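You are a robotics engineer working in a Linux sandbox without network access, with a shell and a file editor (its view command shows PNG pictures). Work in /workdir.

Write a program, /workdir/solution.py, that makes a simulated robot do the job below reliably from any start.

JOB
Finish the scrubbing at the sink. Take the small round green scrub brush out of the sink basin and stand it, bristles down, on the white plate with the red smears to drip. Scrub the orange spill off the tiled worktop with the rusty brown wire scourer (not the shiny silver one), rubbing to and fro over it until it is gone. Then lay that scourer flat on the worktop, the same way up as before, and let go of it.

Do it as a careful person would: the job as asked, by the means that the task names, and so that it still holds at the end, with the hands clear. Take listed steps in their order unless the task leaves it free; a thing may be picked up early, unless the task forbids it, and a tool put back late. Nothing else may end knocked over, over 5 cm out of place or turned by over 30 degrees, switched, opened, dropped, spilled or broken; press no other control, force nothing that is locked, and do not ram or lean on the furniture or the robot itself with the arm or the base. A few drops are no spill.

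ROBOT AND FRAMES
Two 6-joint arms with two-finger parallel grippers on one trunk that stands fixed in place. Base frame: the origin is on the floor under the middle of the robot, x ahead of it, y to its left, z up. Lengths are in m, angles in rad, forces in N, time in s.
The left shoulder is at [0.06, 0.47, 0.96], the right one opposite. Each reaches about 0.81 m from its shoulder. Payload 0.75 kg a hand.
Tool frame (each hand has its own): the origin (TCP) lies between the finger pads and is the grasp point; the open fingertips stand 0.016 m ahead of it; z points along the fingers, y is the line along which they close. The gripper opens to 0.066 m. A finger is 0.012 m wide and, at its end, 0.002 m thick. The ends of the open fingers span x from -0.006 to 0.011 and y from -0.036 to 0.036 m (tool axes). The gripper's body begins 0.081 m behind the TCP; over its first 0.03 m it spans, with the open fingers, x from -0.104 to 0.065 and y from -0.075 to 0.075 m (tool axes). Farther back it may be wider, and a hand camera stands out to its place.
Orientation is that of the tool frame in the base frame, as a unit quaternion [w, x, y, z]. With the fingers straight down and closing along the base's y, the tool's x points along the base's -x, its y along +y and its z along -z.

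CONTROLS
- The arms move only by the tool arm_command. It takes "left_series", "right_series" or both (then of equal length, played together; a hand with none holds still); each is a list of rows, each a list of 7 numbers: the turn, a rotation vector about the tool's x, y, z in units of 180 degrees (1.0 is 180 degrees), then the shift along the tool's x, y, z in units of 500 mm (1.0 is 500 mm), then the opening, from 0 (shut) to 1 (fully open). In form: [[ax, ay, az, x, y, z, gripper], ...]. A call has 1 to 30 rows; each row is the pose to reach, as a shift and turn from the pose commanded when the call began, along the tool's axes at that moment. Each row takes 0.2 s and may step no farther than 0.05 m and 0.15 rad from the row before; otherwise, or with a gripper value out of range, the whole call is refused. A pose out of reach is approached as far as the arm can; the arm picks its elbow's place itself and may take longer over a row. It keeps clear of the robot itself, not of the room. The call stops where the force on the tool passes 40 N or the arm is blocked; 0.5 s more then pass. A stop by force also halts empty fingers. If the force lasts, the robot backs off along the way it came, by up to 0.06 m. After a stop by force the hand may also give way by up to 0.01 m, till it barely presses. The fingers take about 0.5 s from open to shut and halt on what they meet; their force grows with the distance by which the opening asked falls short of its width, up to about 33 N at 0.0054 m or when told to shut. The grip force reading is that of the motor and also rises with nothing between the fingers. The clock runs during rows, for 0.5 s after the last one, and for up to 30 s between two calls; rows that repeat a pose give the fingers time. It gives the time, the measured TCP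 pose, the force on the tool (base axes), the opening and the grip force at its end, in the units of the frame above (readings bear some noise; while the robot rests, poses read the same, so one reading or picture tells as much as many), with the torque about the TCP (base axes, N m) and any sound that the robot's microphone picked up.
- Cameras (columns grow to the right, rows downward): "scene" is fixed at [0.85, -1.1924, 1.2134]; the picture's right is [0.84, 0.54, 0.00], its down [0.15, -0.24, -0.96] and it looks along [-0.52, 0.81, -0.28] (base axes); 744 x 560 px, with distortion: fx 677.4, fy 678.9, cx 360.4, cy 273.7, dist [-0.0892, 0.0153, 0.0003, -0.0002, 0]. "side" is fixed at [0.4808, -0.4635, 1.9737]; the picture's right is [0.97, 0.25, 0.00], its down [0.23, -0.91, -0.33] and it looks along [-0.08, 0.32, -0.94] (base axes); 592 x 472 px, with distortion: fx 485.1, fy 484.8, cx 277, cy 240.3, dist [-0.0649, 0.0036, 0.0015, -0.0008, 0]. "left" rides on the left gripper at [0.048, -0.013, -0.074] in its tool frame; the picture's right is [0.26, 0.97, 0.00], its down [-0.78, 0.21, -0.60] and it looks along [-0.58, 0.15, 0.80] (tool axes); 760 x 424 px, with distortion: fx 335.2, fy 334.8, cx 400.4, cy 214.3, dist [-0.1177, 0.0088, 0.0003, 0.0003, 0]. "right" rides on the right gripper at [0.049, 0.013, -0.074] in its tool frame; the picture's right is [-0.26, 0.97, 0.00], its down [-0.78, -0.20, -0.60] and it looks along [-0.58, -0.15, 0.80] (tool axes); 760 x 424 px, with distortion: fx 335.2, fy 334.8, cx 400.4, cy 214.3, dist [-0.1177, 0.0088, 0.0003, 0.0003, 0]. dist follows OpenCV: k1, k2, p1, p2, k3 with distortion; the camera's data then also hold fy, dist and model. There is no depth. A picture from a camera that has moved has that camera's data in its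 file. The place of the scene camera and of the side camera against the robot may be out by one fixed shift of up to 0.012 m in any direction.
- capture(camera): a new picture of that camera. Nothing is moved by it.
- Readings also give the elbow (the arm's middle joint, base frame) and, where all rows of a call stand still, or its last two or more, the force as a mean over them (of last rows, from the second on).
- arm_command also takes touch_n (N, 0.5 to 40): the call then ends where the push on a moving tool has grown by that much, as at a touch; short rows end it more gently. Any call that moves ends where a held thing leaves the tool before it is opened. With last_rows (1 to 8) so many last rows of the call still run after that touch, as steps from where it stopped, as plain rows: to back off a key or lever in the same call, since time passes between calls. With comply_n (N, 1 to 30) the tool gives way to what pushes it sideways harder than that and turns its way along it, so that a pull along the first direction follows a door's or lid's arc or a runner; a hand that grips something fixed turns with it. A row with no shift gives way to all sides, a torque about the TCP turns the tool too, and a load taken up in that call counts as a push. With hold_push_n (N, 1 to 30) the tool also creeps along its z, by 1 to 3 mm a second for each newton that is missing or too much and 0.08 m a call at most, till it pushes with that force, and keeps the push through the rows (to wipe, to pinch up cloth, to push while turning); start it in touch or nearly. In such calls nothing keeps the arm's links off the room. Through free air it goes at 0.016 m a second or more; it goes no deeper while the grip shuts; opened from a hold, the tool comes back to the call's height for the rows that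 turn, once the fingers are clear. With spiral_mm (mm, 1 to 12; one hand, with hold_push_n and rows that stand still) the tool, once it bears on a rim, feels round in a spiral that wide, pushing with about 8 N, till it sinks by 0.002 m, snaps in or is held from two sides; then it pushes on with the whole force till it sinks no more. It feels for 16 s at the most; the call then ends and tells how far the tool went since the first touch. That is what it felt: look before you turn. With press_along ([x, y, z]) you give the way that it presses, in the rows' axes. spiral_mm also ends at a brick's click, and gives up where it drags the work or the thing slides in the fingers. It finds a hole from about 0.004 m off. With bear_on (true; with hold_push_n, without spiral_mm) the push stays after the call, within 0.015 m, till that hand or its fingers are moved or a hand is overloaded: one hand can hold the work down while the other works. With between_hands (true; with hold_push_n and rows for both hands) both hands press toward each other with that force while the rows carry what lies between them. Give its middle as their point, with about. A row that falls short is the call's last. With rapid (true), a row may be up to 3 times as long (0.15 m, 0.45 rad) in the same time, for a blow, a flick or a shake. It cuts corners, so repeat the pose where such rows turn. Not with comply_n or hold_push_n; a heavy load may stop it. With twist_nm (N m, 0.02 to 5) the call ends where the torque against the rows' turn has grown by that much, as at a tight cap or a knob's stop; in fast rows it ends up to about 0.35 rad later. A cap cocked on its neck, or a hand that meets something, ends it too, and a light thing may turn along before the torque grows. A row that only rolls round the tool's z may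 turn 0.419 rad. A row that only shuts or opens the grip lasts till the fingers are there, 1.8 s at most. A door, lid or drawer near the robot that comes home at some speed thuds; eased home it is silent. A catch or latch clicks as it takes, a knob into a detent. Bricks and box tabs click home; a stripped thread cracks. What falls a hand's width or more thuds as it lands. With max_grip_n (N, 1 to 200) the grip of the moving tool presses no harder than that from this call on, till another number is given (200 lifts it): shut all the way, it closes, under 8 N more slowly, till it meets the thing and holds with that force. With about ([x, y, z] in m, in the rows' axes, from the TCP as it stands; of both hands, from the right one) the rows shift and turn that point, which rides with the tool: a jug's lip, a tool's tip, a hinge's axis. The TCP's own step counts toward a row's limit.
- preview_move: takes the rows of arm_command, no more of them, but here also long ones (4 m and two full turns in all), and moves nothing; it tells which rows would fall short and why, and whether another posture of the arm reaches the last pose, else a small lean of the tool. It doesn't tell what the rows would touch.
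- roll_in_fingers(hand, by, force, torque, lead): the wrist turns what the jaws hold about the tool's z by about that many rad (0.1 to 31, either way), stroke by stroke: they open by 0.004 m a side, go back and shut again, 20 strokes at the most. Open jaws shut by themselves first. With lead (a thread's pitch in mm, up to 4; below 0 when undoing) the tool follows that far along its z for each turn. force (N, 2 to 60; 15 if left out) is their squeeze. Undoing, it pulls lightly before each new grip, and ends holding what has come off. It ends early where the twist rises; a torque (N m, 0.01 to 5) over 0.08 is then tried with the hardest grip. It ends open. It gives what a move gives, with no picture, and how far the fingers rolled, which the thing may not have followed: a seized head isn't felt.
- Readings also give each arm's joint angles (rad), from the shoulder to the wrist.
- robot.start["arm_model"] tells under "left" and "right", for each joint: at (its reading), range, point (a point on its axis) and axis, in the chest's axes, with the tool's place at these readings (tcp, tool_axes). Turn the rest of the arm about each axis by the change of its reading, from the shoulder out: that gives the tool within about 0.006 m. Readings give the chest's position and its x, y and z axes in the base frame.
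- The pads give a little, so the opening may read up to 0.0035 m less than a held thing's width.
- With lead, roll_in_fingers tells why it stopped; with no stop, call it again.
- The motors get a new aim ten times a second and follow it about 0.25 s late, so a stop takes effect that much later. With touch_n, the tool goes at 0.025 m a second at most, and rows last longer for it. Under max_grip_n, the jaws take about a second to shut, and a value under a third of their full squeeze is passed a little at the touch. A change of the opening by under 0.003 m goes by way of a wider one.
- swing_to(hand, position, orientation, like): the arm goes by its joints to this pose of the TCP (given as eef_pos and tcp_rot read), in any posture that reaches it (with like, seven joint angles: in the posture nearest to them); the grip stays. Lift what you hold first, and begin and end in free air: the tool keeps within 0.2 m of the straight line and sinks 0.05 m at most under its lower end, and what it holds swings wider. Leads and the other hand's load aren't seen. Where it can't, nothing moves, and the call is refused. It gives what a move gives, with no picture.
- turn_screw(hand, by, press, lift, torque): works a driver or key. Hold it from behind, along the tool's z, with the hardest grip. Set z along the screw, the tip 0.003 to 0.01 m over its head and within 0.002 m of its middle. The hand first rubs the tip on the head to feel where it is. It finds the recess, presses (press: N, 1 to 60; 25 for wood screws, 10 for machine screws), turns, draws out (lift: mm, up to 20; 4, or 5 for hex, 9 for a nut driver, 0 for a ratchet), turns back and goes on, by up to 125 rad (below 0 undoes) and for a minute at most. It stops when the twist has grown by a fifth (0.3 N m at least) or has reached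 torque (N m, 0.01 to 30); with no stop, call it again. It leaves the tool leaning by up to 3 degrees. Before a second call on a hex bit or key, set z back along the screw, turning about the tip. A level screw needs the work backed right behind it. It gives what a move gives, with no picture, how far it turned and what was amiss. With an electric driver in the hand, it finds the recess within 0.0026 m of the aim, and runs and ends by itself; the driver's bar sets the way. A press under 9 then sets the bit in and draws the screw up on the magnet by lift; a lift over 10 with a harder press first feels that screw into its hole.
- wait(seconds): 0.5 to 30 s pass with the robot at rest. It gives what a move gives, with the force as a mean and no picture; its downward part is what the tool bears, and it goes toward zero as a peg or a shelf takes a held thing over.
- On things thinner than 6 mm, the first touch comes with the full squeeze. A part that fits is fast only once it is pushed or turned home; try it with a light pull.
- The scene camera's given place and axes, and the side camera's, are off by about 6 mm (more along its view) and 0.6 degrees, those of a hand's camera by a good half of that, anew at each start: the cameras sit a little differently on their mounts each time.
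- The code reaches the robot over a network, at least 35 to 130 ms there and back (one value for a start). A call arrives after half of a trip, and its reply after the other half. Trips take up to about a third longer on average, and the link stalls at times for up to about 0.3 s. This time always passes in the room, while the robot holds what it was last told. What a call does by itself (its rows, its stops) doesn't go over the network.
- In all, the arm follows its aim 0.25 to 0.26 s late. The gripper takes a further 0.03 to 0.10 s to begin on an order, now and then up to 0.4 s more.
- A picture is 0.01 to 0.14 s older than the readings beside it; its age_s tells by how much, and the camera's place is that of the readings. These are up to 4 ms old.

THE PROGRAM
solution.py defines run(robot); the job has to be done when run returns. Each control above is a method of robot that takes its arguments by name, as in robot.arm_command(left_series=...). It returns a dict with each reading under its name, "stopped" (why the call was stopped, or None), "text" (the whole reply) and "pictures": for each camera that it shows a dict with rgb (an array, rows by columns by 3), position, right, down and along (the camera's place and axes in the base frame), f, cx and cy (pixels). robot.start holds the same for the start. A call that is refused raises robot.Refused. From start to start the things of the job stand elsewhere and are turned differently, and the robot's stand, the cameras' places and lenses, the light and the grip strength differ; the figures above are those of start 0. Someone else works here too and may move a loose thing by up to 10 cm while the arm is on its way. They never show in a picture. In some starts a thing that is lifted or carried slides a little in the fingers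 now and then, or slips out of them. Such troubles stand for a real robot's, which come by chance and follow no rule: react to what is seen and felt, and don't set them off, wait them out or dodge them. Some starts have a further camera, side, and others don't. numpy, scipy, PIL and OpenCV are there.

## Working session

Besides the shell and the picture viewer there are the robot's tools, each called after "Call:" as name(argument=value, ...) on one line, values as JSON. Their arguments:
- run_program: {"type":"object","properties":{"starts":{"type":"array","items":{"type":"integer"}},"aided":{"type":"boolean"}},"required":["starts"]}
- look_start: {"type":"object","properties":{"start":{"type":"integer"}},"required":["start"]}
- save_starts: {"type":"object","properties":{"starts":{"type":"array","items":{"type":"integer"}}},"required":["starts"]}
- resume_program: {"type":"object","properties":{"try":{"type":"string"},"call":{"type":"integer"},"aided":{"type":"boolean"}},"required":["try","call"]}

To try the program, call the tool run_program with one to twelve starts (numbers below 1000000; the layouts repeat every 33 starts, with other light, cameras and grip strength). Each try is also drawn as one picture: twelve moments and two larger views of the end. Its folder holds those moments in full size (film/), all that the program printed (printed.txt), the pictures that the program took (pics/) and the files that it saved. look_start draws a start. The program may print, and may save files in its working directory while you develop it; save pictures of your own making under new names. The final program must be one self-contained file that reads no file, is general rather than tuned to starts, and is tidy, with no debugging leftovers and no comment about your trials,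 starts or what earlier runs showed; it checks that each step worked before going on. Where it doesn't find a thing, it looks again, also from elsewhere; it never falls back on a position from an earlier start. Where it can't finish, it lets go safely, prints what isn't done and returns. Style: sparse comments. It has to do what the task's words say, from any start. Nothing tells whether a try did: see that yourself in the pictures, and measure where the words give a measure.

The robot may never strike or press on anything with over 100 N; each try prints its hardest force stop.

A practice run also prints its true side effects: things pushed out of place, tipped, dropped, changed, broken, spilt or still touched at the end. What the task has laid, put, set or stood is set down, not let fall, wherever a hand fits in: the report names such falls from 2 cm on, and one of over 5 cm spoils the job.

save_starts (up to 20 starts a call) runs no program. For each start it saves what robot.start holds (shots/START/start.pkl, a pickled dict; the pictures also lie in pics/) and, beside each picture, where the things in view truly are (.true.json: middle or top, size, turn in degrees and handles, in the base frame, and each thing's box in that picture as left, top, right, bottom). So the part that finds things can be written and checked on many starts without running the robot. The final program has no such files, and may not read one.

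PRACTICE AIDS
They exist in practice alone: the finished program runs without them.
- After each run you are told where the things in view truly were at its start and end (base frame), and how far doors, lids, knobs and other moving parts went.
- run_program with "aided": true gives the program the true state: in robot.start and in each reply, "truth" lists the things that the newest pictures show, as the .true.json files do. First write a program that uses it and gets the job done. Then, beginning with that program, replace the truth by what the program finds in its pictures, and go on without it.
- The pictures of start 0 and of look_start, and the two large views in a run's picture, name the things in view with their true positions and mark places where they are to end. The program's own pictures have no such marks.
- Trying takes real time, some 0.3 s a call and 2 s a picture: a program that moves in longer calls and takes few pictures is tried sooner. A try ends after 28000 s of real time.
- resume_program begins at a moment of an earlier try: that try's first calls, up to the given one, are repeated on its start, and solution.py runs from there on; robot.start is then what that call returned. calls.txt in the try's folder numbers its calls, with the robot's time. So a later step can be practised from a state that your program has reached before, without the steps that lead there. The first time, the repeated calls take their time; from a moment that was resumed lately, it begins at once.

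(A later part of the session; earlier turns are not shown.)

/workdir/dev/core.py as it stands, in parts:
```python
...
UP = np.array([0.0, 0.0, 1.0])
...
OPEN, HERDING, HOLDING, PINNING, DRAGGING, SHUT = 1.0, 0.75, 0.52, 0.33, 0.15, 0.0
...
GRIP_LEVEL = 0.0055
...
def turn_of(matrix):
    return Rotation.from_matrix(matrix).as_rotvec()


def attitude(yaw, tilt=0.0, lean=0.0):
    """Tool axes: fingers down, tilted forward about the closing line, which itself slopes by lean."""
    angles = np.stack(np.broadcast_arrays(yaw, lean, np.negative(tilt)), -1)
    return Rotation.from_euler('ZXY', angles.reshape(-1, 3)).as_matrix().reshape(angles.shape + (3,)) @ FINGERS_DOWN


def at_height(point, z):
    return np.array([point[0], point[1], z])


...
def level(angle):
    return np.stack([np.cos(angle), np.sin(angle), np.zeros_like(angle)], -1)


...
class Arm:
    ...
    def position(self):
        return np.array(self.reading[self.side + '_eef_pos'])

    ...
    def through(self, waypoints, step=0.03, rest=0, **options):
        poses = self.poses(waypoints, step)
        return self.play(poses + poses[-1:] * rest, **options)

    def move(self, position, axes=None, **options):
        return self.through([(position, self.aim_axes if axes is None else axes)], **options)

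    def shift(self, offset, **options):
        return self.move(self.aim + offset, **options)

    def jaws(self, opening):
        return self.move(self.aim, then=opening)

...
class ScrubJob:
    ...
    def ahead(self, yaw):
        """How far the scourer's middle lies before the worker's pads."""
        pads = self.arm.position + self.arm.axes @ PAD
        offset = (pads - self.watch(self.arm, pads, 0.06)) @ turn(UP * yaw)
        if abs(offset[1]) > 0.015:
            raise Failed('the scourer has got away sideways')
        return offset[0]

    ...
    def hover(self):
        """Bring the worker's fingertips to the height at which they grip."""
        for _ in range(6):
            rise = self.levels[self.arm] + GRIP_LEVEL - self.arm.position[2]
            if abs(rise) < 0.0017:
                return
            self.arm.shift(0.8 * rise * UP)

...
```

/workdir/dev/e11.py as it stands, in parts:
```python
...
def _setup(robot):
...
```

```bash
cd /workdir; cat dev/dbg.py; cat dev/lg.sh dev/lo.sh dev/ed.py dev/ws.py; ls runs | tail -12; grep -h "left the tool" runs/052*/log.txt | cut -c1-420
```

```text
import time as _time, traceback as _tb
_LOG = []
def _log(*a):
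    _LOG.append(' '.join(str(x) for x in a))
    with open('log.txt', 'a') as f: f.write(_LOG[-1] + '\n')
def _fmt(x):
    if isinstance(x, np.ndarray):
        if x.shape == (3, 3):
            y, l, t = np.degrees(Rotation.from_matrix(x @ FINGERS_DOWN).as_euler('ZXY')); return f'<y{y:.0f} t{-t:.0f} l{l:.0f}>'
        return str(np.round(x, 4).tolist()) if x.size < 8 else f'arr{x.shape}'
    if isinstance(x, (float, np.floating)): return f'{x:.4g}'
    if isinstance(x, (tuple, list)): return '(' + ', '.join(_fmt(i) for i in x[:5]) + ')'
    if isinstance(x, Arm): return x.side
    if type(x).__name__ in ('Brush', 'Scourer'): return type(x).__name__ + '{' + ' '.join(k + '=' + _fmt(v) for k, v in vars(x).items() if k not in ('foot',)) + '}'
    if x is None or isinstance(x, (int, str, bool, np.bool_)): return str(x)
    return type(x).__name__
def _trace(owner, name, enter=False):
    f = owner[name] if isinstance(owner, dict) else getattr(owner, name)
    def g(*a, **k):
        if enter: _log('>>', name, *[_fmt(x) for x in a[1:]])
        try: r = f(*a, **k)
        except Failed as e:
            _log('!!', name, e); raise
        if r is not None or not enter: _log('   ==', name, _fmt(r))
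        return r
    if isinstance(owner, dict): owner[name] = g
    else: setattr(owner, name, g)
class _Proxy:
    def __init__(s, r):
        s.r = r; s.start = dict(r.start); s.Refused = r.Refused; s.n = 0
        if s.start['time'] > 0:
            s.start.setdefault('arm_model', {'left': {'point': [[0.06, 0.47, -0.048], [0.06, 0.47, 0.0]]}, 'right': {'point': [[0.06, -0.47, -0.0481], [0.06, -0.47, 0.0]]}})
            s.start['pictures'] = {c: r.capture(camera=c)['pictures'][c] for c in ('left', 'right', 'scene')}
    def __getattr__(s, name):
        def call(**k):
            s.n += 1
            if s.n > 900: raise RuntimeError('too many calls')
            try: r = getattr(s.r, name)(**k)
            except s.Refused as e:
                _log('!! refused', name, e); raise
            if name == 'swing_to': _log(f'#{s.n} swing', k['position'], r[k['hand'] + '_eef_pos'], r['stopped'])
            if 'out of reach' in r.get('text', ''): _log('   --', [l[50:200] for l in r['text'].split('\n') if 'out of reach' in l])
            if name == 'capture':
                _log(f'#{s.n} pic', k['camera'], *[(t['name'][:10], t['centre'], t.get('yaw'), t.get('tilt')) for t in r.get('truth') or [] if 'palm' in t['name'] or 'rusty' in t['name']])
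            return r
        return call
_play = Arm.play
def _lplay(a, poses, **o):
    why = _play(a, poses, **o); r = a.reading; h = a.side
    _log(f'#{a.robot.n} {h[0]} n{len(poses)} t{r["time"]}', r[h + '_eef_pos'], _fmt(a.axes), 'lag', ((a.position - poses[-1][0]) * 1000).round(1).tolist(), 'F', r[h + '_force'], 'w', r[h + '_grip_width'], r[h + '_finger_force'], o or '', (why or '')[:70])
    return why
Arm.play = _lplay
_rv = Spill.review
def _review(s, *a):
    r = _rv(s, *a); _log('   == residue', s.dirty.sum(), 'hidden', (s.dirty & ~r).sum(), _fmt(s.cells.mean(0) - s.middle) if s.dirty.any() else ''); return r
Spill.review = _review
for _n in ('find_brush', 'plan_brush_grip', 'find_scourer', 'plan_meeting', 'plan_push', 'sight_scourer', 'plan_aside'):
    if _n in globals(): _trace(globals(), _n)
_trace(WhiteEdge, 'locate')
_si = Spill.__init__
def _sp(s, *a):
    _si(s, *a); _log('   == spill', _fmt(s.middle), 'contrast %.2f' % s.contrast, len(s.cells), s.whole)
Spill.__init__ = _sp
for _c in [c for c in list(globals().values()) if isinstance(c, type) and c.__name__ in ('Job', 'Kitchen', 'BrushJob', 'ScrubJob')]:
    for _n, _f in list(vars(_c).items()):
        if callable(_f) and not _n.startswith('_') and _n not in ('room', 'other', 'fixed_views', 'nearer', 'distance', 'hints', 'check_hold', 'make_way', 'watch', 'skim', 'take_to', 'back_off', 'hover', 'look_out', 'course', 'peek'): _trace(_c, _n, True)
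_run = run
def run(robot):
    t0 = _time.time()
    try: _run(_Proxy(robot))
    except Exception:
        _log(_tb.format_exc()); print(_tb.format_exc()[-500:] if "Failed" not in _tb.format_exc()[-150:] else "")
    print('real %.0f s;' % (_time.time() - t0), 'failures:', sorted({l.split(' ', 2)[2] for l in _LOG if l.startswith('!!')}))
#!/bin/bash
# lg.sh RUN from-regex to-regex [nth]
awk -v A="$2" -v B="$3" -v N=${4:-1} 'f && $0~B{exit} $0~A{k++; if(k==N)f=1} f' /workdir/runs/$1/log.txt | grep -v "locate\|== inspect\|>> inspect\|>> ahead\|== look_at\|== advance" | sed "s/('palm scrub[^)]*) //; s/ t[0-9.]* \[/ [/; s/<y\([-0-9]*\) t\([-0-9]*\) l[-0-9]*>/y\1 t\2/; s/F \[[^,]*, [^,]*, \([^]]*\)\]/Fz \1/; s/\b0\././g; s/, / /g; s/ None None//; s/('worn rusty' /S/; s/ *== find_scourer /f/; s/ *== ahead /A/; s/ w .066[0-9]* [.0-9]*//; s/ w .0659 [.0-9]*//; s/ .9205//" | cut -c1-120 | awk '/^#[0-9]* pic/{sub(/^#[0-9]* pic /,""); printf " | %s", $0; next} /^[fA][-.0-9\[N]/{printf " %s", $0; next} {printf "\n%s", $0}' | sed 's/  */ /g'; echo
#!/bin/bash
# outline of a log
for r in "$@"; do echo "== $r"; grep -h "== residue\|== spill\|== plan_aside\|^!! [a-z_]* \|^>> \(pick\|put\|push_plate\|grip\|rub\|lay\|set_stop\)\b\|force on\|blocked\|left the tool" /workdir/runs/$r/log.txt | sed 's/^>> \(rub\|push_plate\) /\1/; s/^>> \([a-z_]*\).*/\1/; s/ *== //; s/plan_aside/A/; s/, 0.9205//; s/residue /R/; s/ hidden /h/; s/\(\.[0-9][0-9][0-9]\)[0-9]/\1/g; s/\b0\././g; s/, / /g; s/^!! [a-z_]*/!!/; s/^\(#[0-9]* .\).*\(force on\|blocked\|left the tool\).*/\1 STOP(\2)/' | uniq | tr '\n' ';' | sed 's/;/; /g'; echo; done
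import re
def sub(f,a,b):
    f='/workdir/'+f; s=open(f).read(); assert a in s,(f,a); open(f,'w').write(s.replace(a,b,1))
def func(f,name,new):
    """Replace a def (top level or method) by new text."""
    f='/workdir/'+f; s=open(f).read()
    m=re.search(r'^( *)def '+name+r'\(.*?(?=\n+(?:^\1(?:def |@)|^(?:def |class )|\Z))',s,re.S|re.M); assert m,(f,name)
    rest=s[m.end():]
    open(f,'w').write(s[:m.start()]+new.strip('\n')+(rest if new else rest.lstrip('\n')))
"""grip statistics per scrub"""
import re,glob,sys,numpy as np
for d in [d for n in sys.argv[1:] for d in sorted(glob.glob(f'/workdir/runs/{n}*'))]:
    L=open(d+'/log.txt').read().split('\n')
    pat=re.compile(r'#\d+ ([lr]) n(\d+) t\S+ (\[.*?\]) <y(\S+) .*?lag (\[.*?\]) F (\[.*?\]) w (\S+) (\S+)')
    for i,l in enumerate(L):
        if "'then': 0.52" in l:
            m=pat.match(l); h=m.group(1); p=np.array(eval(m.group(3))); yaw=np.radians(float(m.group(4)))
            seat=[float(x.split()[-1]) for x in L[:i] if '== ahead' in x][-1]
            j=max(k for k in range(i) if L[k].startswith('>> land')); lv=min(eval(pat.match(x).group(3))[2] for x in L[j+1:j+9] if pat.match(x))
            ws=[];off=[];fz=[];q=p;y=yaw
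            for x in L[i+1:]:
                if x.startswith(('>> lay','>> seek')): break
                k=pat.match(x)
                if k and k.group(1)==h:
                    q=np.array(eval(k.group(3))); y=np.radians(float(k.group(4)))
                    if int(k.group(2))>=8: ws.append(round(float(k.group(7))*1e3)); fz.append('%.0f/%.0f'%((q[2]-lv)*1e3,eval(k.group(6))[2]))
                t=re.search(r"'worn rusty', (\[[^]]*\])",x)
                if t:
                    e=np.array(eval(t.group(1)))-q; off.append('(%.0f %.0f %.0f)'%(-1e3*(e[0]*np.cos(y)+e[1]*np.sin(y)),1e3*(-e[0]*np.sin(y)+e[1]*np.cos(y)),1e3*e[2]))
            print(d[14:].replace('_start',':'),h,'seat %.0f h %.0f w %.0f F%.0f'%(seat*1e3,(p[2]-lv)*1e3,float(m.group(7))*1e3,float(m.group(8))),*ws[:4],'..',*ws[-1:],'| dz/Fz',*fz[:4],'|',*off[:1],*off[-1:])
048_start124
049_start124
050_start124
051_start124
052_start120
052_start129
052_start130
052_start131
052_start132
052_start133
052_start134
052_start136
#129 r n28 t169.0 [0.3215, -0.0771, 0.9223] <y56 t1 l-0> lag [4.8, -2.3, 5.8] F [4.0, 2.7, 1.0] w 0.0365 6.9  stopped in row 2 (right hand): the held thing left the tool; the comma
#130 r n1 t170.1 [0.318, -0.0751, 0.9222] <y57 t1 l-0> lag [1.3, -0.3, 3.2] F [-0.8, 1.5, 1.7] w 0.0361 7.0  stopped in row 1 (right hand): the held thing left the tool; the comma
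#116 r n1 t153.4 [0.3414, 0.0114, 0.9225] <y-42 t-12 l-1> lag [7.7, -7.9, -2.3] F [-6.6, -12.4, 0.3] w 0.0502 6.2 {'then': 0.52} stopped in row 1 (right hand): the held thing left the tool; the comma
#117 l n3 t154.8 [0.2777, 0.037, 0.9352] <y-41 t55 l-1> lag [9.2, -3.2, 13.2] F [-3.6, 11.3, 2.0] w 0.0215 0.0  stopped in row 3 (right hand): the held thing left the tool; the comma
#118 l n4 t156.0 [0.2733, 0.0415, 0.9486] <y-41 t55 l-0> lag [18.0, -15.4, -26.6] F [-4.7, 10.7, 1.9] w 0.0215 0.1 {'then': 1.0} stopped in row 3 (right hand): the held thing left the tool; the comma
#119 r n2 t157.4 [0.3401, 0.0117, 0.9219] <y-41 t-2 l-0> lag [-1.3, 0.3, -0.6] F [-9.6, -14.5, -3.6] w 0.0502 6.4  stopped in row 2 (right hand): the held thing left the tool; the comma
#121 l n12 t158.7 [0.2746, 0.0418, 0.9589] <y-41 t56 l-0> lag [-54.9, -81.6, -142.9] F [0.8, -2.3, 4.5] w 0.0661 0.0  stopped in row 3 (right hand): the held thing left the tool; the comma
#122 r n1 t159.7 [0.3401, 0.0128, 0.9237] <y-42 t-2 l-0> lag [-1.7, 0.3, 4.6] F [-8.1, -12.0, -4.1] w 0.0461 2.5  stopped in row 1 (right hand): the held thing left the tool; the comma
#127 r n32 t179.5 [0.3412, -0.0988, 0.9172] <y52 t-0 l1> lag [40.9, -31.0, 0.3] F [-2.7, -3.5, 0.5] w 0.0377 11.3  stopped in row 6 (right hand): the held thing left the tool; the comma
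```

```bash
cd /workdir; ls runs/052_start132; grep -h "left the tool" runs/052_start132/calls.txt | cut -c1-500 | head -3; dev/lg.sh 052_start132 ">> set_stop" ">> seek" 1
```

```text
calls.txt
film
film.png
log.txt
pics
printed.txt
solution.py

>> set_stop -.7268 | right S[.352 .005 .92]) f[.3507 .002] A.0343
#99 l n16 [.2781 .0694 .9721] y-42 t55 lag [-2.1 2.8 4.0] Fz 1.2 | left S[.352 .005 .92])
 == sight_scourer [.336 -.0173]
>> lower_tips [.2949 .0192] .016
#101 l n2 [.2865 .029 .9592] y-41 t55 lag [-.4 2.7 2.6] Fz 2.1 w .0223 .0 {'then': .33} 
#102 l n1 [.2865 .0261 .9532] y-42 t54 lag [-.7 2.5 4.3] Fz 1.9 w .0223 .0 
#103 l n3 [.2876 .0217 .9368] y-42 t55 lag [.4 -1.9 9.5] Fz 5.0 w .0223 .1 
#104 l n1 [.2876 .0216 .9317] y-42 t55 lag [.4 -2.0 9.7] Fz 5.1 w .0223 .1 
>> advance -.7268 | right S[.352 .005 .92]) f[.3503 .0025] A.03499
#106 r n4 [.3681 -.0123 .9248] y-41 t-12 lag [1.3 -2.3 .0] Fz -4.2 | right S[.348 .005 .921]) f[.3477 .0016] A.02153
#108 r n4 [.3567 -.0017 .9237] y-42 t-12 lag [3.4 -3.7 -1.1] Fz -4.1 | right S[.341 .011 .92]) f[.3406 .0066] A.01459
#110 r n3 [.3499 .0043 .9238] y-42 t-12 lag [6.8 -6.7 -1.0] Fz -4.8 | right S[.338 .014 .92]) f[.34 .0083] A.007098
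#112 r n2 [.3472 .0086 .923] y-42 t-12 lag [9.9 -7.5 -1.8] Fz -5.1 | right S[.338 .015 .92]) f[.3403 .0105] A.003519
#114 r n1 [.3418 .0125 .9224] y-42 t-12 lag [8.1 -6.8 -2.4] Fz -4.0 | right S[.338 .013 .92]) f[.3404 .0084] A-.00463
#116 r n1 [.3414 .0114 .9225] y-42 t-12 lag [7.7 -7.9 -2.3] Fz .3 w .0502 6.2 {'then': .52} stopped in row 1 (right hand
#117 l n3 [.2777 .037 .9352] y-41 t55 lag [9.2 -3.2 13.2] Fz 2.0 w .0215 .0 stopped in row 3 (right hand): the held thi
#118 l n4 [.2733 .0415 .9486] y-41 t55 lag [18.0 -15.4 -26.6] Fz 1.9 w .0215 .1 {'then': 1.0} stopped in row 3 (right ha
#119 r n2 [.3401 .0117 .9219] y-41 t-2 lag [-1.3 .3 -.6] Fz -3.6 w .0502 6.4 stopped in row 2 (right hand): the held th | right S[.337 .015 .92]) f[.3383 .0086] A-.00367
>> scrub
#121 l n12 [.2746 .0418 .9589] y-41 t56 lag [-54.9 -81.6 -142.9] Fz 4.5 stopped in row 3 (right hand): the held thing l
!! scrub the left hand lost what it held
>> let_go
>> lay
#122 r n1 [.3401 .0128 .9237] y-42 t-2 lag [-1.7 .3 4.6] Fz -4.1 w .0461 2.5 stopped in row 1 (right hand): the held th
#123 r n1 [.34 .0125 .9232] y-42 t-2 lag [-.1 -.3 -.5] Fz -1.8 {'then': 1.0} 
#124 r n4 [.3408 .0127 .9263] y-42 t-26 lag [.7 -.1 2.6] Fz 2.9 
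#125 l n6 [.276 .0294 .9924] y-42 t55 lag [-.2 -1.5 6.8] Fz 5.4 
#126 l n1 [.2758 .0304 .9899] y-42 t55 lag [-.4 -.5 4.3] Fz 2.0 w .0223 .0 {'then': .33} 
>> lower_tips [.3215 -.0094 .973] .026
#127 l n2 [.3114 .0005 .9681] y-42 t54 lag [-2.1 2.8 1.5] Fz 1.5 w .0223 .1 {'then': .33} 
#128 l n1 [.3145 -.0033 .9618] y-42 t54 lag [-1.2 1.8 1.8] Fz 1.1 w .0223 .0 
#129 l n3 [.3177 -.0068 .9529] y-41 t56 lag [2.0 -1.7 13.1] Fz 8.8 w .0217 .0 
#130 l n2 [.3189 -.0071 .9467] y-41 t57 lag [3.2 -2.0 18.3] Fz 12.7 w .0212 .0 
#131 l n1 [.319 -.0078 .9448] y-41 t57 lag [3.3 -2.7 21.5] Fz 14.5 w .0212 .0 
#132 r n7 [.3661 -.0121 1.001] y-42 t-26 lag [-.0 -1.8 5.3] Fz -9.4 
#133 r n1 [.3707 -.0262 1.0161] y-41 t-27 lag [.4 -1.4 -3.1] Fz -9.4 
#134 l n5 [.3021 .0061 .975] y-42 t55 lag [1.4 -2.1 1.7] Fz -4.4 w .0215 .1 
#135 l n3 [.2563 .0465 1.0071] y-42 t55 lag [.4 -1.5 3.8] Fz -2.8 w .0658 .0 {'then': 1.0} 
>> is_between_fingers | right S[.337 .019 .92]) fNone
 == is_between_fingers False
 == let_go [.3418 .0125 .9224]
```

```bash
cd /workdir; python3 dev/ws.py 044 052; dev/lg.sh 052_start129 ">> set_stop" ">> (seek|scrub)" 1;  dev/lg.sh 052_start120 ">> set_stop" ">> (seek)" 1
```

```text
044:120 r seat 0 h 7 w 36 F13 36 36 36 36 .. 36 | dz/Fz -0/-2 0/7 0/4 0/6 | (16 -6 9) (19 1 5)
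044:125 l seat -5 h 5 w 38 F12 36 36 36 36 .. 36 | dz/Fz 3/0 1/3 2/1 2/3 | (7 1 -4) (6 -0 -4)
044:128 r seat 0 h 10 w 38 F13 37 37 37 37 .. 37 | dz/Fz 3/0 2/-2 0/1 2/-2 | (8 -3 3) (11 0 1)
044:130 r seat -2 h 5 w 37 F12 37 36 36 37 .. 36 | dz/Fz 0/3 0/10 1/12 0/8 | (14 -8 7) (20 -5 -2)
052:120 r seat 1 h 3 w 36 F13 35 36 35 35 .. 35 | dz/Fz 3/3 3/1 3/1 3/5 | (17 -6 -5) (35 0 -1)
052:120 r seat -0 h 5 w 36 F13 36 36 36 36 .. 36 | dz/Fz 5/5 5/5 4/5 3/4 | (4 -5 -8) (9 0 -4)
052:129 r seat 0 h 4 w 36 F12 36 36 36 36 .. 36 | dz/Fz 6/6 2/6 2/5 3/4 | (2 -4 -9) (14 -0 -4)
052:130 r seat -1 h 1 w 36 F11 36 36 36 36 .. 37 | dz/Fz 5/-0 4/1 4/6 3/2 | (-15 -5 1) (-2 -4 1)
052:131 r seat -0 h 5 w 36 F13 36 36 36 36 .. 37 | dz/Fz 4/0 2/0 4/1 2/2 | (13 2 -6) (5 2 -6)
052:132 r seat -5 h 4 w 50 F6 .. | dz/Fz | (5 0 -2) (5 0 -2)
052:132 r seat -4 h 6 w 36 F12 36 36 36 36 .. 36 | dz/Fz 7/1 5/3 3/1 3/6 | (1 0 -5) (2 3 -6)
052:133 l seat -8 h 7 w 36 F13 37 36 37 37 .. 37 | dz/Fz 3/0 1/5 1/-2 1/1 | (-1 -0 -3) (0 1 -3)
052:134 r seat -6 h 0 w 36 F12 36 36 38 36 .. 36 | dz/Fz 0/5 1/13 0/0 2/-2 | (-1 -2 3) (4 -0 1)
052:136 l seat 0 h 6 w 36 F12 36 36 36 36 .. 36 | dz/Fz 2/2 0/3 1/5 2/1 | (9 -1 -2) (20 1 -2)

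>> set_stop -.8081 | right S[.348 .007 .92]) f[.3477 .0105] A.0348
#105 l n16 [.2834 .0841 .9723] y-46 t55 lag [-.4 2.3 4.2] Fz 1.5 | left S[.348 .007 .92])
 == sight_scourer [.3507 .0134]
>> lower_tips [.3127 .0532] .016
#107 l n2 [.3047 .0632 .9618] y-46 t55 lag [-.7 2.3 5.2] Fz 1.6 w .022 .1 {'then': .33} 
#108 l n1 [.305 .0584 .9542] y-46 t55 lag [-1.0 -.2 7.9] Fz 3.9 w .022 .1 
#109 l n3 [.3063 .0566 .9327] y-46 t55 lag [.3 -2.0 9.0] Fz 4.7 w .022 .0 
>> advance -.8081 | right S[.348 .007 .92]) f[.348 .0105] A.03466
#111 r n4 [.3638 -.0026 .9288] y-46 t-13 lag [1.5 -1.2 1.5] Fz -5.3 | right S[.347 .012 .921]) f[.3475 .0162] A.0219
#113 r n1 [.3634 -.0023 .9267] y-46 t-13 lag [1.1 -.9 2.5] Fz -2.2 
#114 r n1 [.3638 -.0016 .9267] y-46 t-13 lag [1.5 -.2 4.0] Fz 5.9 
#115 r n1 [.364 -.0013 .9256] y-46 t-13 lag [1.7 .1 4.3] Fz 6.5 
#116 r n4 [.353 .0097 .9249] y-46 t-13 lag [3.1 -1.9 3.6] Fz -4.8 | right S[.337 .023 .92]) f[.3378 .0279] A.02071
#118 r n4 [.3459 .0192 .9239] y-47 t-12 lag [8.4 -5.4 2.6] Fz -1.5 | right S[.333 .03 .92]) f[.3337 .0329] A.01535
#120 r n3 [.3413 .0262 .9243] y-47 t-12 lag [13.7 -8.8 3.0] Fz -4.5 | right S[.33 .033 .92]) f[.3323 .0375] A.01147
#122 r n3 [.338 .0309 .9241] y-48 t-12 lag [18.1 -12.1 2.8] Fz -4.0 | right S[.329 .036 .92]) f[.3316 .0398] A.007947
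#124 r n2 [.3357 .0372 .9242] y-48 t-11 lag [21.6 -11.9 2.9] Fz -4.3 | right S[.327 .04 .919]) f[.3312 .0441] A.005141
#126 r n2 [.3336 .0395 .9245] y-48 t-11 lag [23.7 -14.0 3.2] Fz -4.1 | right S[.327 .041 .919]) f[.3305 .0455] A.003504
 -- ['arm can: row 1 (row 1: the arm would meet the other arm; short by .005 m and .0 rad)']
!! refused swing_to it found no way there; nothing moved
#129 r n1 [.3335 .0397 .9246] y-48 t-11 lag [26.9 -17.3 3.3] Fz -2.6 out of reach | right S[.326 .041 .919]) f[.3304 .0457] A.003583
 -- ['arm can: row 1 (row 1: the arm would meet the other arm; short by .005 m and .0 rad)']
!! refused swing_to it found no way there; nothing moved
#132 r n1 [.3334 .0398 .9247] y-48 t-11 lag [3.3 -3.4 .1] Fz -3.1 out of reach | right S[.326 .041 .919]) f[.3302 .0459] A.003716
 -- ['arm can: row 1 (row 1: the arm would meet the other arm; short by .005 m and .0 rad)']
!! refused swing_to it found no way there; nothing moved
#135 r n1 [.3333 .04 .9248] y-48 t-11 lag [3.3 -3.4 .1] Fz -1.8 out of reach | right S[.326 .042 .919]) f[.3299 .0465] A.004109
 -- ['arm can: row 2 (row 2: the arm would meet the other arm; short by .005 m and .0 rad)']
!! refused swing_to it found no way there; nothing moved
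#138 r n2 [.3332 .0406 .9248] y-48 t-11 lag [3.6 -3.2 .0] Fz -3.0 out of reach | right S[.326 .042 .919]) f[.3301 .0465] A.003423
 -- ['arm can: row 1 (row 1: the arm would meet the other arm; short by .005 m and .0 rad)']
!! refused swing_to it found no way there; nothing moved
#141 r n1 [.3116 .0514 .924] y-46 t-12 lag [-18.3 7.4 -.8] Fz -1.6 out of reach | right S[.333 .027 .923]) f[.3367 .0292] A-.03635
!! advance the scourer did not come between the fingers
#143 l n3 [.29 .0745 .9306] y-47 t55 lag [1.3 -2.2 6.9] Fz -3.6 w .0214 .0 
#144 l n4 [.2682 .0966 .9696] y-46 t55 lag [.2 -1.8 5.9] Fz -5.4 {'then': 1.0} 
!! grip the scourer did not come between the fingers
>> let_go
>> is_between_fingers | right S[.322 .036 .921]) f[.3222 .0418 .924]
 == is_between_fingers True
>> lay
#146 r n5 [.3678 -.005 .9189] y-46 t-1 lag [-8.2 9.7 -.5] Fz 6.7 
#147 r n1 [.3744 -.0097 .9191] y-47 t-1 lag [-1.6 5.0 -.3] Fz -.8 {'then': 1.0} 
#148 r n5 [.3756 -.0113 .9152] y-47 t-26 lag [-.4 3.4 -4.2] Fz 2.1 
#149 l n8 [.3379 .028 .9962] y-46 t55 lag [-.7 -1.1 10.6] Fz 5.9 
#150 l n1 [.338 .0284 .9949] y-46 t55 lag [-.6 -.7 9.3] Fz 3.3 w .0221 .0 {'then': .33} 
>> lower_tips [.3805 -.0148 .973] .026
#151 l n2 [.3719 -.0044 .9715] y-46 t55 lag [-1.3 2.7 4.9] Fz .8 w .0221 .1 {'then': .33} 
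#152 l n1 [.3744 -.0081 .9614] y-47 t54 lag [-.0 1.7 4.8] Fz 2.8 w .0221 .1 
#153 l n2 [.376 -.0101 .9493] y-46 t55 lag [1.6 -.3 12.5] Fz 4.7 w .0221 .1 
#154 l n1 [.3765 -.0118 .9452] y-47 t56 lag [2.1 -2.0 16.2] Fz 7.5 w .0221 .0 
#155 l n1 [.3767 -.0118 .9434] y-47 t56 lag [2.3 -2.0 18.0] Fz 7.3 w .0221 .2 
#156 r n7 [.3993 -.0381 .986] y-46 t-26 lag [-.7 1.8 -5.4] Fz -8.5 
#157 r n1 [.4082 -.0497 1.0143] y-47 t-26 lag [-.9 -.4 -4.1] Fz -11.0 
#158 l n5 [.3633 .0027 .9779] y-47 t55 lag [2.7 -2.0 2.5] Fz -5.6 w .0221 .0 
#159 l n3 [.3189 .0477 1.0091] y-47 t55 lag [-.3 -.4 3.7] Fz -1.2 {'then': 1.0} 
>> is_between_fingers | right S[.389 -.022 .92]) fNone
 == is_between_fingers False
 == let_go [.376 -.0147 .9249]

>> set_stop -.8189 | right S[.342 .0 .92]) f[.3418 -.0004] A.03149
#96 l n16 [.277 .0743 .973] y-47 t55 lag [-1.4 3.0 4.9] Fz 1.2 | left S[.342 .0 .92])
 == sight_scourer [.3506 .0088]
>> lower_tips [.3131 .049] .016
#98 l n2 [.3036 .0585 .9615] y-47 t55 lag [-2.2 1.7 4.9] Fz 2.6 w .022 .1 {'then': .33} 
#99 l n1 [.3062 .0573 .9521] y-47 t55 lag [-1.8 2.2 5.5] Fz 1.8 w .022 .0 
#100 l n3 [.3083 .0524 .9377] y-47 t55 lag [.3 -2.7 11.6] Fz 4.5 w .022 .1 
#101 l n1 [.309 .052 .9309] y-47 t55 lag [1.0 -3.1 11.0] Fz 3.9 w .022 .1 
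>> advance -.8189 | right S[.342 .0 .92]) f[.3418 -.0002] A.03164
#103 r n4 [.3575 -.0141 .93] y-47 t-12 lag [1.3 -3.7 -2.5] Fz -3.1 | right S[.338 .002 .921]) f[.3382 .0014] A.02157
#105 r n1 [.359 -.0116 .9302] y-47 t-13 lag [2.8 -1.2 2.1] Fz 3.6 
#106 r n1 [.3591 -.0108 .928] y-47 t-13 lag [2.9 -.4 4.5] Fz 6.4 
#107 r n1 [.3591 -.0109 .926] y-47 t-13 lag [2.9 -.5 5.3] Fz 6.6 
#108 r n4 [.347 .0005 .9237] y-47 t-13 lag [3.1 -2.2 3.0] Fz -1.3 | right S[.329 .015 .92]) f[.329 .0152] A.02009
#110 r n4 [.3407 .0108 .923] y-48 t-13 lag [9.1 -5.1 2.3] Fz -2.8 | right S[.325 .021 .92]) f[.3255 .0216] A.01535
#112 r n3 [.3355 .0183 .9226] y-48 t-12 lag [13.7 -8.0 1.9] Fz -3.8 | right S[.323 .025 .92]) f[.3248 .025] A.009253
#114 r n2 [.3316 .0238 .9223] y-48 t-12 lag [16.2 -9.4 1.6] Fz -3.5 | right S[.322 .028 .92]) f[.325 .027] A.003932
#116 r n2 [.3297 .0262 .9227] y-48 t-12 lag [17.8 -10.7 2.0] Fz -2.7 | right S[.321 .029 .92]) f[.3238 .0287] A.002931
#118 r n1 [.3282 .0293 .9226] y-48 t-12 lag [19.3 -10.8 1.9] Fz -3.5 | right S[.321 .031 .92]) f[.3241 .0306] A.0007911
#120 r n1 [.3269 .0309 .9223] y-48 t-12 lag [18.0 -9.2 1.6] Fz 4.3 w .0363 12.6 {'then': .52} 
#121 l n3 [.2924 .0714 .9254] y-47 t55 lag [1.5 -2.0 5.5] Fz -5.0 w .0218 1.1 
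#122 l n4 [.2716 .0939 .9667] y-47 t55 lag [1.2 -1.4 6.8] Fz -4.4 w .0656 .1 {'then': 1.0} 
#123 r n3 [.312 .0407 .9251] y-47 t-0 lag [3.1 .6 4.4] Fz .1 w .0359 10.5 | right S[.296 .049 .92]) f[.3013 .0481] A.009715
>> scrub
#125 l n12 [.3609 .1489 1.1059] y-80 t12 lag [-2.9 2.8 4.1] Fz -10.5 w .0656 .2 | left S[.296 .049 .92])
>> rub .034
#127 r n20 [.3102 -.0785 .9221] y57 t0 lag [-1.1 4.7 3.1] Fz 3.0 w .0354 9.4 
#128 r n1 [.3151 -.0739 .9224] y57 t0 lag [-1.6 .9 3.4] Fz -.2 w .035 7.7 
#129 r n28 [.3215 -.0771 .9223] y56 t1 lag [4.8 -2.3 5.8] Fz 1.0 w .0365 6.9 stopped in row 2 (right hand): the held th
#130 r n1 [.318 -.0751 .9222] y57 t1 lag [1.3 -.3 3.2] Fz 1.7 w .0361 7.0 stopped in row 1 (right hand): the held thing
#131 r n28 [.3206 -.0763 .9224] y57 t1 lag [3.9 -1.5 4.4] Fz 1.3 w .0352 7.2 
#132 r n1 [.319 -.0517 .9234] y58 t1 lag [2.1 -2.7 4.8] Fz 1.2 w .0352 6.5 
#134 r n32 [.3214 -.0504 .9219] y58 t1 lag [4.5 -1.4 5.8] Fz 4.6 w .0352 6.3 
#135 r n1 [.3254 -.0306 .9236] y59 t0 lag [2.4 -3.5 4.9] Fz .6 w .035 6.2 
#137 r n32 [.3273 -.0286 .9222] y59 t0 lag [4.3 -1.5 6.0] Fz 6.0 w .035 6.1 
#138 r n1 [.3363 -.0114 .9234] y59 t0 lag [.2 -2.1 4.9] Fz -.8 w .0348 4.9 
!! rub the scourer is not in the fingers
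!! scrub the scourer is not in the fingers
>> let_go
>> is_between_fingers | right S[.318 -.041 .922]) f[.3249 -.0367 .9234]
 == is_between_fingers True
>> lay
#140 r n18 [.3313 .028 .9237] y-47 t-0 lag [3.1 -1.3 5.2] Fz -.4 w .0345 5.6 
#141 r n1 [.331 .0286 .9226] y-47 t-0 lag [2.8 -.7 4.1] Fz 4.9 w .0656 .0 {'then': 1.0} 
#142 r n5 [.3294 .0294 .9168] y-47 t-25 lag [1.2 .1 -1.7] Fz 1.1 w .0656 .2 
#143 l n11 [.2954 .0697 1.0001] y-46 t56 lag [.1 1.8 14.5] Fz 6.1 w .0656 .0 
#144 l n1 [.2943 .0697 .998] y-47 t56 lag [-1.0 1.8 12.4] Fz 2.7 w .0222 .1 {'then': .33} 
>> lower_tips [.3367 .0236 .973] .026
#145 l n2 [.3265 .0348 .9756] y-47 t55 lag [-2.9 3.4 9.0] Fz .6 w .0222 .1 {'then': .33} 
#146 l n1 [.3297 .0309 .9616] y-47 t55 lag [-2.7 2.9 9.1] Fz 3.4 w .0222 .0 
#147 l n3 [.3318 .0267 .9487] y-47 t55 lag [-.6 -1.3 16.2] Fz 5.3 w .0222 .2 
#148 l n1 [.3327 .0255 .9443] y-47 t56 lag [.3 -2.5 19.0] Fz 6.7 w .022 .0 
#149 l n1 [.3328 .0257 .9432] y-47 t56 lag [.4 -2.3 20.6] Fz 8.1 w .022 .0 
#150 r n7 [.3521 .0034 .9839] y-47 t-26 lag [.1 -.5 -6.6] Fz -8.3 w .0656 .0 
#151 r n1 [.3611 -.0062 1.0187] y-47 t-26 lag [.2 -.6 1.2] Fz -9.7 w .0656 .0 
#152 l n5 [.3191 .0426 .9814] y-47 t55 lag [.4 -.0 8.8] Fz -4.8 w .0222 .1 
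#153 l n3 [.2773 .0869 1.013] y-47 t56 lag [-.4 .5 10.4] Fz -2.1 {'then': 1.0} 
>> is_between_fingers | right S[.305 .057 .92]) fNone
 == is_between_fingers False
 == let_go [.3282 .0293 .9226]
```

```bash
cd /workdir; grep -n "rest=\|touch_n\|\*\*options" src/*.py | cut -c1-150; cat > dev/ss.py <<'E'
"""seat before/after closing, lead, squeeze range"""
import re,glob,sys,numpy as np
pat=re.compile(r'#\d+ ([lr]) n(\d+) t\S+ (\[.*?\]) <y(\S+) .*?lag (\[.*?\]) F (\[.*?\]) w (\S+) (\S+)')
for d in [d for n in sys.argv[1:] for d in sorted(glob.glob(f'/workdir/runs/{n}*'))]:
    L=open(d+'/log.txt').read().split('\n')
    for i,l in enumerate(L):
        if l.startswith('>> advance'):
            j=next(k for k in range(i,len(L)) if L[k].startswith(('>> scrub','>> let_go')))
            A=[float(x.split()[-1])*1e3 for x in L[i:j] if '== ahead' in x]
            mv=[pat.match(x) for x in L[i:j] if pat.match(x)]
            h=mv[0].group(1)
            lead=max(np.hypot(*eval(m.group(5))[:2]) for m in mv if m.group(1)==h)
            e=next((k for k in range(j,len(L)) if L[k].startswith('>> let_go')),len(L))
            sq=[float(m.group(8)) for m in map(pat.match,L[j:e]) if m and m.group(1)==h]
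            print(d[14:].replace('_start',':'),h,'A',*['%.0f'%a for a in A],'| lead %.0f'%lead, '| sq %.1f..%.1f last %.1f n%d'%(min(sq),max(sq),sq[-1],len(sq)) if sq else '')
E
python3 dev/ss.py 044 052
```

```text
src/20_arm.py:177:    def play(self, poses, then=None, **options):
src/20_arm.py:189:                self.reading = self.robot.arm_command(**{self.side + '_series': rows}, **options)
src/20_arm.py:227:    def through(self, waypoints, step=0.03, rest=0, **options):
src/20_arm.py:229:        return self.play(poses + poses[-1:] * rest, **options)
src/20_arm.py:231:    def move(self, position, axes=None, **options):
src/20_arm.py:232:        return self.through([(position, self.aim_axes if axes is None else axes)], **options)
src/20_arm.py:234:    def shift(self, offset, **options):
src/20_arm.py:235:        return self.move(self.aim + offset, **options)
src/20_arm.py:240:    def settle(self, position, axes, tolerance=0.0015, **options):
src/20_arm.py:246:            why = self.move(self.aim + error, axes @ self.axes.T @ self.aim_axes, step=0.015, **options)
src/70_scrubjob.py:44:    def skim(self, arm, places, yaws, height, **options):
src/70_scrubjob.py:48:        return arm.through([(spot, arm.upright(spot, yaw)) for spot, yaw in zip(spots, yaws)], **options)
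044:120 r A 32 19 15 9 7 4 2 1 -13 | lead 13 
044:120 r A 30 18 15 9 2 3 2 0 4 | lead 7 | sq 10.5..13.2 last 11.2 n46
044:125 l A 33 19 16 7 1 -5 -2 | lead 7 | sq 11.7..12.7 last 12.1 n22
044:128 r A 33 22 19 15 5 4 3 0 4 | lead 16 | sq 10.2..12.3 last 12.3 n30
044:130 r A 35 20 19 12 6 4 4 4 -2 12 | lead 20 | sq 7.4..11.9 last 10.6 n24
052:120 r A 32 22 20 15 9 4 3 1 10 | lead 22 | sq 4.9..9.4 last 4.9 n10
052:120 r A 33 22 20 16 8 6 2 -21 | lead 21 
052:120 r A 34 28 22 14 7 4 2 1 -0 -2 | lead 22 | sq 11.2..12.8 last 12.5 n14
052:129 r A 35 22 21 15 11 8 5 4 4 4 4 3 -36 | lead 32 
052:129 r A 36 25 21 16 10 0 -2 | lead 12 | sq 10.9..13.1 last 12.0 n27
052:130 r A 34 27 26 15 8 5 -1 -23 | lead 16 | sq 10.1..12.0 last 11.3 n27
052:131 r A 36 27 26 16 7 3 2 -0 1 | lead 15 | sq 11.2..12.9 last 12.0 n30
052:132 r A 35 22 15 7 4 -5 -4 | lead 12 
052:132 r A 31 25 15 7 4 -4 -9 | lead 14 | sq 11.9..13.0 last 12.6 n25
052:133 l A 33 23 17 7 4 -8 -16 | lead 8 | sq 11.7..12.7 last 12.3 n23
052:134 r A 30 24 16 8 -6 -15 | lead 13 | sq 9.3..14.4 last 12.2 n27
052:136 l A 31 22 19 7 3 0 1 | lead 7 | sq 8.7..11.9 last 9.4 n22
```

```bash
cd /workdir; cat dev/e11.py; cat dev/build.sh; grep -n "^#10[3-9] \|^#1[12][0-9] " runs/052_start129/log.txt | cut -c1-150 | head -30; grep -n "== plan_meeting\|== spill" runs/052_start129/log.txt; sed -n 1,3p runs/052_start129/calls.txt
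```

```text
class _K: pass
def _setup(robot):
    k = _K(); k.left, k.right = Arm(robot, 'left'), Arm(robot, 'right')
    k.worker, k.helper = (k.left, k.right) if k.left.width > k.right.width else (k.right, k.left)
    k.helper.opening = PINNING if k.helper.width < 0.05 else OPEN
    k.spill = _K(); k.spill.first_plate = None
    job = ScrubJob(k); arm = k.worker
    job.levels[arm] = 0.9195
    yaw = np.arctan2(-arm.axes[1, 0], -arm.axes[0, 0])
    def show(name):
        t = [t['centre'] for t in robot.capture(camera=arm.side)['truth'] if 'rusty' in t['name']]
        e = (arm.position - t[0]) @ turn(UP * yaw) * 1000 if t else np.zeros(3)
        try: a = job.ahead(yaw) * 1000
        except Failed: a = np.nan
        print(name, 'tcp %.0f z%.0f' % (arm.position @ level(yaw) * 1000, arm.position[2] * 1000), 'true', e.round().astype(int), 'A %.0f' % a, 'w %.0f' % (arm.width * 1000), end=' | ')
    return job, arm, k.helper, yaw, show
#!/bin/bash
# usage: build.sh [extra files appended]
cd /workdir
python3 - "$@" <<'P'
import glob,sys
core='\n\n\n'.join(open(f).read().strip('\n') for f in sorted(glob.glob('src/*.py')))+'\n'
open('dev/core.py','w').write(core)
open('solution.py','w').write(core+''.join('\n\n'+open(f).read() for f in sys.argv[1:]))
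P
python3 -m py_compile solution.py
215:#103 r n1 t145.0 [0.376, -0.0147, 0.9249] <y-46 t-13 l-0> lag [1.2, -0.3, -2.4] F [18.9, 23.5, 3.3] w 0.066 0.0  
218:#104 pic right ('palm scrub', [0.588, -0.084, 0.936], -121.0, 0) ('worn rusty', [0.348, 0.007, 0.92], None, None)
221:#105 l n16 t149.1 [0.2834, 0.0841, 0.9723] <y-46 t55 l-0> lag [-0.4, 2.3, 4.2] F [-4.9, 8.7, 1.5] w 0.066 0.0  
222:#106 pic left ('palm scrub', [0.588, -0.084, 0.936], -121.0, 0) ('worn rusty', [0.348, 0.007, 0.92], None, None)
225:#107 l n2 t150.6 [0.3047, 0.0632, 0.9618] <y-46 t55 l0> lag [-0.7, 2.3, 5.2] F [-5.9, 9.7, 1.6] w 0.022 0.1 {'then': 0.33} 
226:#108 l n1 t151.4 [0.305, 0.0584, 0.9542] <y-46 t55 l-0> lag [-1.0, -0.2, 7.9] F [-2.8, 2.1, 3.9] w 0.022 0.1  
227:#109 l n3 t152.6 [0.3063, 0.0566, 0.9327] <y-46 t55 l-1> lag [0.3, -2.0, 9.0] F [1.2, -0.6, 4.7] w 0.022 0.0  
230:#110 pic right ('palm scrub', [0.588, -0.084, 0.936], -121.0, 0) ('worn rusty', [0.348, 0.007, 0.92], None, None)
233:#111 r n4 t154.1 [0.3638, -0.0026, 0.9288] <y-46 t-13 l-0> lag [1.5, -1.2, 1.5] F [-16.5, -25.1, -5.3] w 0.066 0.0  
235:#112 pic right ('palm scrub', [0.588, -0.084, 0.936], -121.0, 0) ('worn rusty', [0.347, 0.012, 0.921], None, None)
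238:#113 r n1 t155.0 [0.3634, -0.0023, 0.9267] <y-46 t-13 l-0> lag [1.1, -0.9, 2.5] F [-12.3, -18.5, -2.2] w 0.066 0.1  
239:#114 r n1 t155.8 [0.3638, -0.0016, 0.9267] <y-46 t-13 l0> lag [1.5, -0.2, 4.0] F [3.6, 4.6, 5.9] w 0.066 0.0  
240:#115 r n1 t156.5 [0.364, -0.0013, 0.9256] <y-46 t-13 l0> lag [1.7, 0.1, 4.3] F [5.6, 6.7, 6.5] w 0.066 0.0  
241:#116 r n4 t157.9 [0.353, 0.0097, 0.9249] <y-46 t-13 l0> lag [3.1, -1.9, 3.6] F [-15.9, -24.7, -4.8] w 0.066 0.1  
243:#117 pic right ('palm scrub', [0.588, -0.084, 0.936], -121.0, 0) ('worn rusty', [0.337, 0.023, 0.92], None, None)
246:#118 r n4 t159.4 [0.3459, 0.0192, 0.9239] <y-47 t-12 l0> lag [8.4, -5.4, 2.6] F [-11.5, -25.0, -1.5] w 0.066 0.2  
248:#119 pic right ('palm scrub', [0.588, -0.084, 0.936], -121.0, 0) ('worn rusty', [0.333, 0.03, 0.92], None, None)
251:#120 r n3 t160.9 [0.3413, 0.0262, 0.9243] <y-47 t-12 l0> lag [13.7, -8.8, 3.0] F [-10.7, -31.2, -4.5] w 0.066 0.0  
253:#121 pic right ('palm scrub', [0.588, -0.084, 0.936], -121.0, 0) ('worn rusty', [0.33, 0.033, 0.92], None, None)
256:#122 r n3 t162.2 [0.338, 0.0309, 0.9241] <y-48 t-12 l0> lag [18.1, -12.1, 2.8] F [-9.2, -32.0, -4.0] w 0.066 0.1  
258:#123 pic right ('palm scrub', [0.588, -0.084, 0.936], -121.0, 0) ('worn rusty', [0.329, 0.036, 0.92], None, None)
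261:#124 r n2 t163.2 [0.3357, 0.0372, 0.9242] <y-48 t-11 l0> lag [21.6, -11.9, 2.9] F [-9.3, -35.2, -4.3] w 0.066 0.0  
263:#125 pic right ('palm scrub', [0.588, -0.084, 0.936], -121.0, 0) ('worn rusty', [0.327, 0.04, 0.919], None, None)
266:#126 r n2 t164.3 [0.3336, 0.0395, 0.9245] <y-48 t-11 l0> lag [23.7, -14.0, 3.2] F [-8.6, -36.5, -4.1] w 0.066 0.1  
268:#127 pic right ('palm scrub', [0.588, -0.084, 0.936], -121.0, 0) ('worn rusty', [0.327, 0.041, 0.919], None, None)
273:#129 r n1 t165.2 [0.3335, 0.0397, 0.9246] <y-48 t-11 l0> lag [26.9, -17.3, 3.3] F [-7.9, -35.1, -2.6] w 0.066 0.1  out of reach
14:   == spill [0.4127, -0.1066] contrast 0.39 1830 False
37:   == spill [0.3963, -0.0817] contrast 0.38 3058 True
170:   == plan_meeting ([0.353, 0.0055, 0.9205], -0.8081)
191:   == plan_meeting ([0.353, 0.0055, 0.9205], -0.8081)
357:   == plan_meeting ([0.3842, -0.016, 0.9205], -0.7826)
1 3.6 s arm_command
2 3.7 s capture
3 5.9 s arm_command
```

```bash
cd /workdir; cat > dev/e12.py <<'E'
def _run(robot):
    job, arm, helper, yaw, show = _setup(robot)
    for tilt in (0.0, 0.225, 0.33, 0.45):
        rows = []
        for d in np.arange(0.03, 0.15, 0.004):
            ax = attitude(yaw, -tilt); p = arm.aim - d * level(yaw); fr = arm.aim_axes
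            rows.append(np.r_[turn_of(fr.T @ ax) / np.pi, (p - arm.aim) @ fr / 0.5, 1].tolist())
        r = robot.r.preview_move(**{arm.side + '_series': rows})
        print(tilt, r['text'][:160])
    base = arm.aim_axes
    for _ in range(12):
        a = job.ahead(yaw)
        print('A %.1f lead %.0f z %.0f;' % (a * 1e3, (arm.position - arm.aim) @ level(yaw) * 1e3, arm.position[2] * 1e3), end=' ')
        if a < -0.003: break
        goal = arm.aim - np.clip(0.8 * a + 0.002, 0.003, 0.018) * level(yaw)
        if a < 0.018:
            arm.through([(goal, attitude(yaw, -0.225 - 0.12)), (goal, attitude(yaw, -0.225 + 0.08)), (goal, attitude(yaw, -0.225 - 0.12)), (goal, base)], 0.005)
        else:
            job.hover()
            arm.move(at_height(goal, arm.aim[2]), step=0.005)
    show('end')
    arm.jaws(HOLDING); show('closed')
E
dev/build.sh dev/dbg.py dev/e11.py dev/e12.py
```

```text
(no output)
```

Call:
resume_program(try="052_start129", call=109, aided=true)

```text
start 129: the program ran to its end; ended at 171 s after 28 calls; force stops 0; side effects: old scourer is still touched; picture: runs/053_start129/film.png
truly, at the start (base frame, m): palm scrub brush middle [0.577, -0.385, 0.723], turned -24.0 degrees; side plate middle [0.55, -0.08, 0.913], turned -90.0 degrees; worn rusty scourer middle [0.312, 0.146, 0.92], turned 134.0 degrees; tiled worktop top [0.62, 0.57, 0.903], turned -90.0 degrees; top drawer middle [0.552, 0.12, 0.767], slid to 0.0 (shut 0.0, open 0.64); cereal bowl middle [0.6, 0.3, 0.937], turned -90.0 degrees; dish brush middle [0.685, 0.075, 0.923], turned -86.0 degrees
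truly, at the end (base frame, m): palm scrub brush middle [0.588, -0.084, 0.936], turned -121.0 degrees; side plate middle [0.58, -0.081, 0.913], turned -88.0 degrees; worn rusty scourer middle [0.33, 0.028, 0.922]; tiled worktop top [0.62, 0.57, 0.903], turned -90.0 degrees; top drawer middle [0.552, 0.12, 0.767], slid to 0.0 (shut 0.0, open 0.64); dish brush middle [0.685, 0.075, 0.923], turned -86.0 degrees; cereal bowl middle [0.6, 0.3, 0.937], turned -90.0 degrees; second drawer middle [0.552, 0.12, 0.614], slid to 0.0 (shut 0.0, open 0.64)
truly, parts that move: top drawer slides from 0 (shut) to 640 (open) mm: 0 at the start, 0 to 0 on the way, 0 at the end; cream cleanser flip lid turns from 0 (shut) to 150 (open) degrees: -0 at the start, -0 to -0 on the way, -0 at the end; tap spout turns from 0 (shut) to 55 (open) degrees: 0 at the start, 0 to 0 on the way, 0 at the end; temperature knob turns from 0 (shut) to 80 (open) degrees: -0 at the start, -0 to -0 on the way, -0 at the end; soap pump slides from 0 (shut) to 13 (open) mm: -0 at the start, -0 to -0 on the way, -0 at the end; left sink cupboard door turns from 0 (shut) to 88 (open) degrees: 0 at the start, 0 to 0 on the way, 0 at the end; second drawer slides from 0 (shut) to 640 (open) mm: 0 at the start, 0 to 0 on the way, 0 at the end
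0.0 right hand would fall short: row 16, 17, 18, 19, 20, 21, 22, 23, 24, 25, 26, 27, 28, 29, 30 (row 16: the arm would meet the other arm; short by 0.003 m and 0.0 
0.225 right hand would fall short: row 25, 26, 27, 28, 29, 30 (row 25: the arm would meet the other arm; short by 0.005 m and 0.0 rad; no clear posture reaches the la
0.33 right hand would fall short: row 29, 30 (row 29: the arm would meet the other arm; short by 0.006 m and 0.0 rad; no clear posture reaches the last pose from her
0.45 every row is in reach
A 31.9 lead 0 z 926; A 19.8 lead 0 z 930; A 17.4 lead 1 z 929; A 9.8 lead 5 z 929; A 0.7 lead 6 z 931; A 2.3 lead 8 z 928; A -3.6 lead 8 z 932; end tcp 229 z932 true [2 1 8] A -3 w 66 | closed tcp 229 z932 true [ 2  2 10] A -2 w 36 | real 78 s; failures: []
```

```bash
cd /workdir; cat > dev/e12.py <<'E'
def _run(robot):
    job, arm, helper, yaw, show = _setup(robot)
    base = attitude(yaw, -0.3)
    for _ in range(12):
        a = job.ahead(yaw)
        print('A %.1f lead %.0f z %.0f/%.0f;' % (a * 1e3, (arm.position - arm.aim) @ level(yaw) * 1e3, arm.position[2] * 1e3, arm.aim[2] * 1e3), end=' ')
        if a < -0.003: break
        rise = np.clip(job.levels[arm] + GRIP_LEVEL - arm.position[2], -0.003, 0.003)
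        if a > 0.017:
            job.hover()
            rise = 0
        goal = arm.aim - np.clip(0.8 * a + 0.002, 0.003, 0.018) * level(yaw) + 0.8 * rise * UP
        arm.through([(goal, attitude(yaw, -tilt)) for tilt in ((0.42, 0.22, 0.42, 0.3) if a < 0.018 else [0.3])], 0.005)
    show('end')
    arm.jaws(HOLDING); show('closed')
    helper.shift(-0.025 * level(yaw), step=0.01)
    helper.shift(0.04 * UP - 0.03 * level(yaw), step=0.015, then=OPEN)
    arm.move(arm.aim, attitude(yaw)); show('seat'); print(arm.squeeze)
E
dev/build.sh dev/dbg.py dev/e11.py dev/e12.py; for s in 120 131 130 133; do grep -B3 -m1 ">> advance" runs/052_start$s/log.txt | grep "^#" | tail -1 | cut -c1-30; grep -A12 -m2 ">> land" runs/052_start$s/log.txt | grep "^#" | awk '{print $7}' | sort | head -1; done
```

```text
#101 l n1 t142.2 [0.309, 0.052
-0.081,
#114 l n1 t155.8 [0.3145, 0.05
0.9208]
#104 l n1 t145.8 [0.3037, 0.06
0.9193]
#130 r n1 t188.6 [0.3734, 0.13
0.9211]
```

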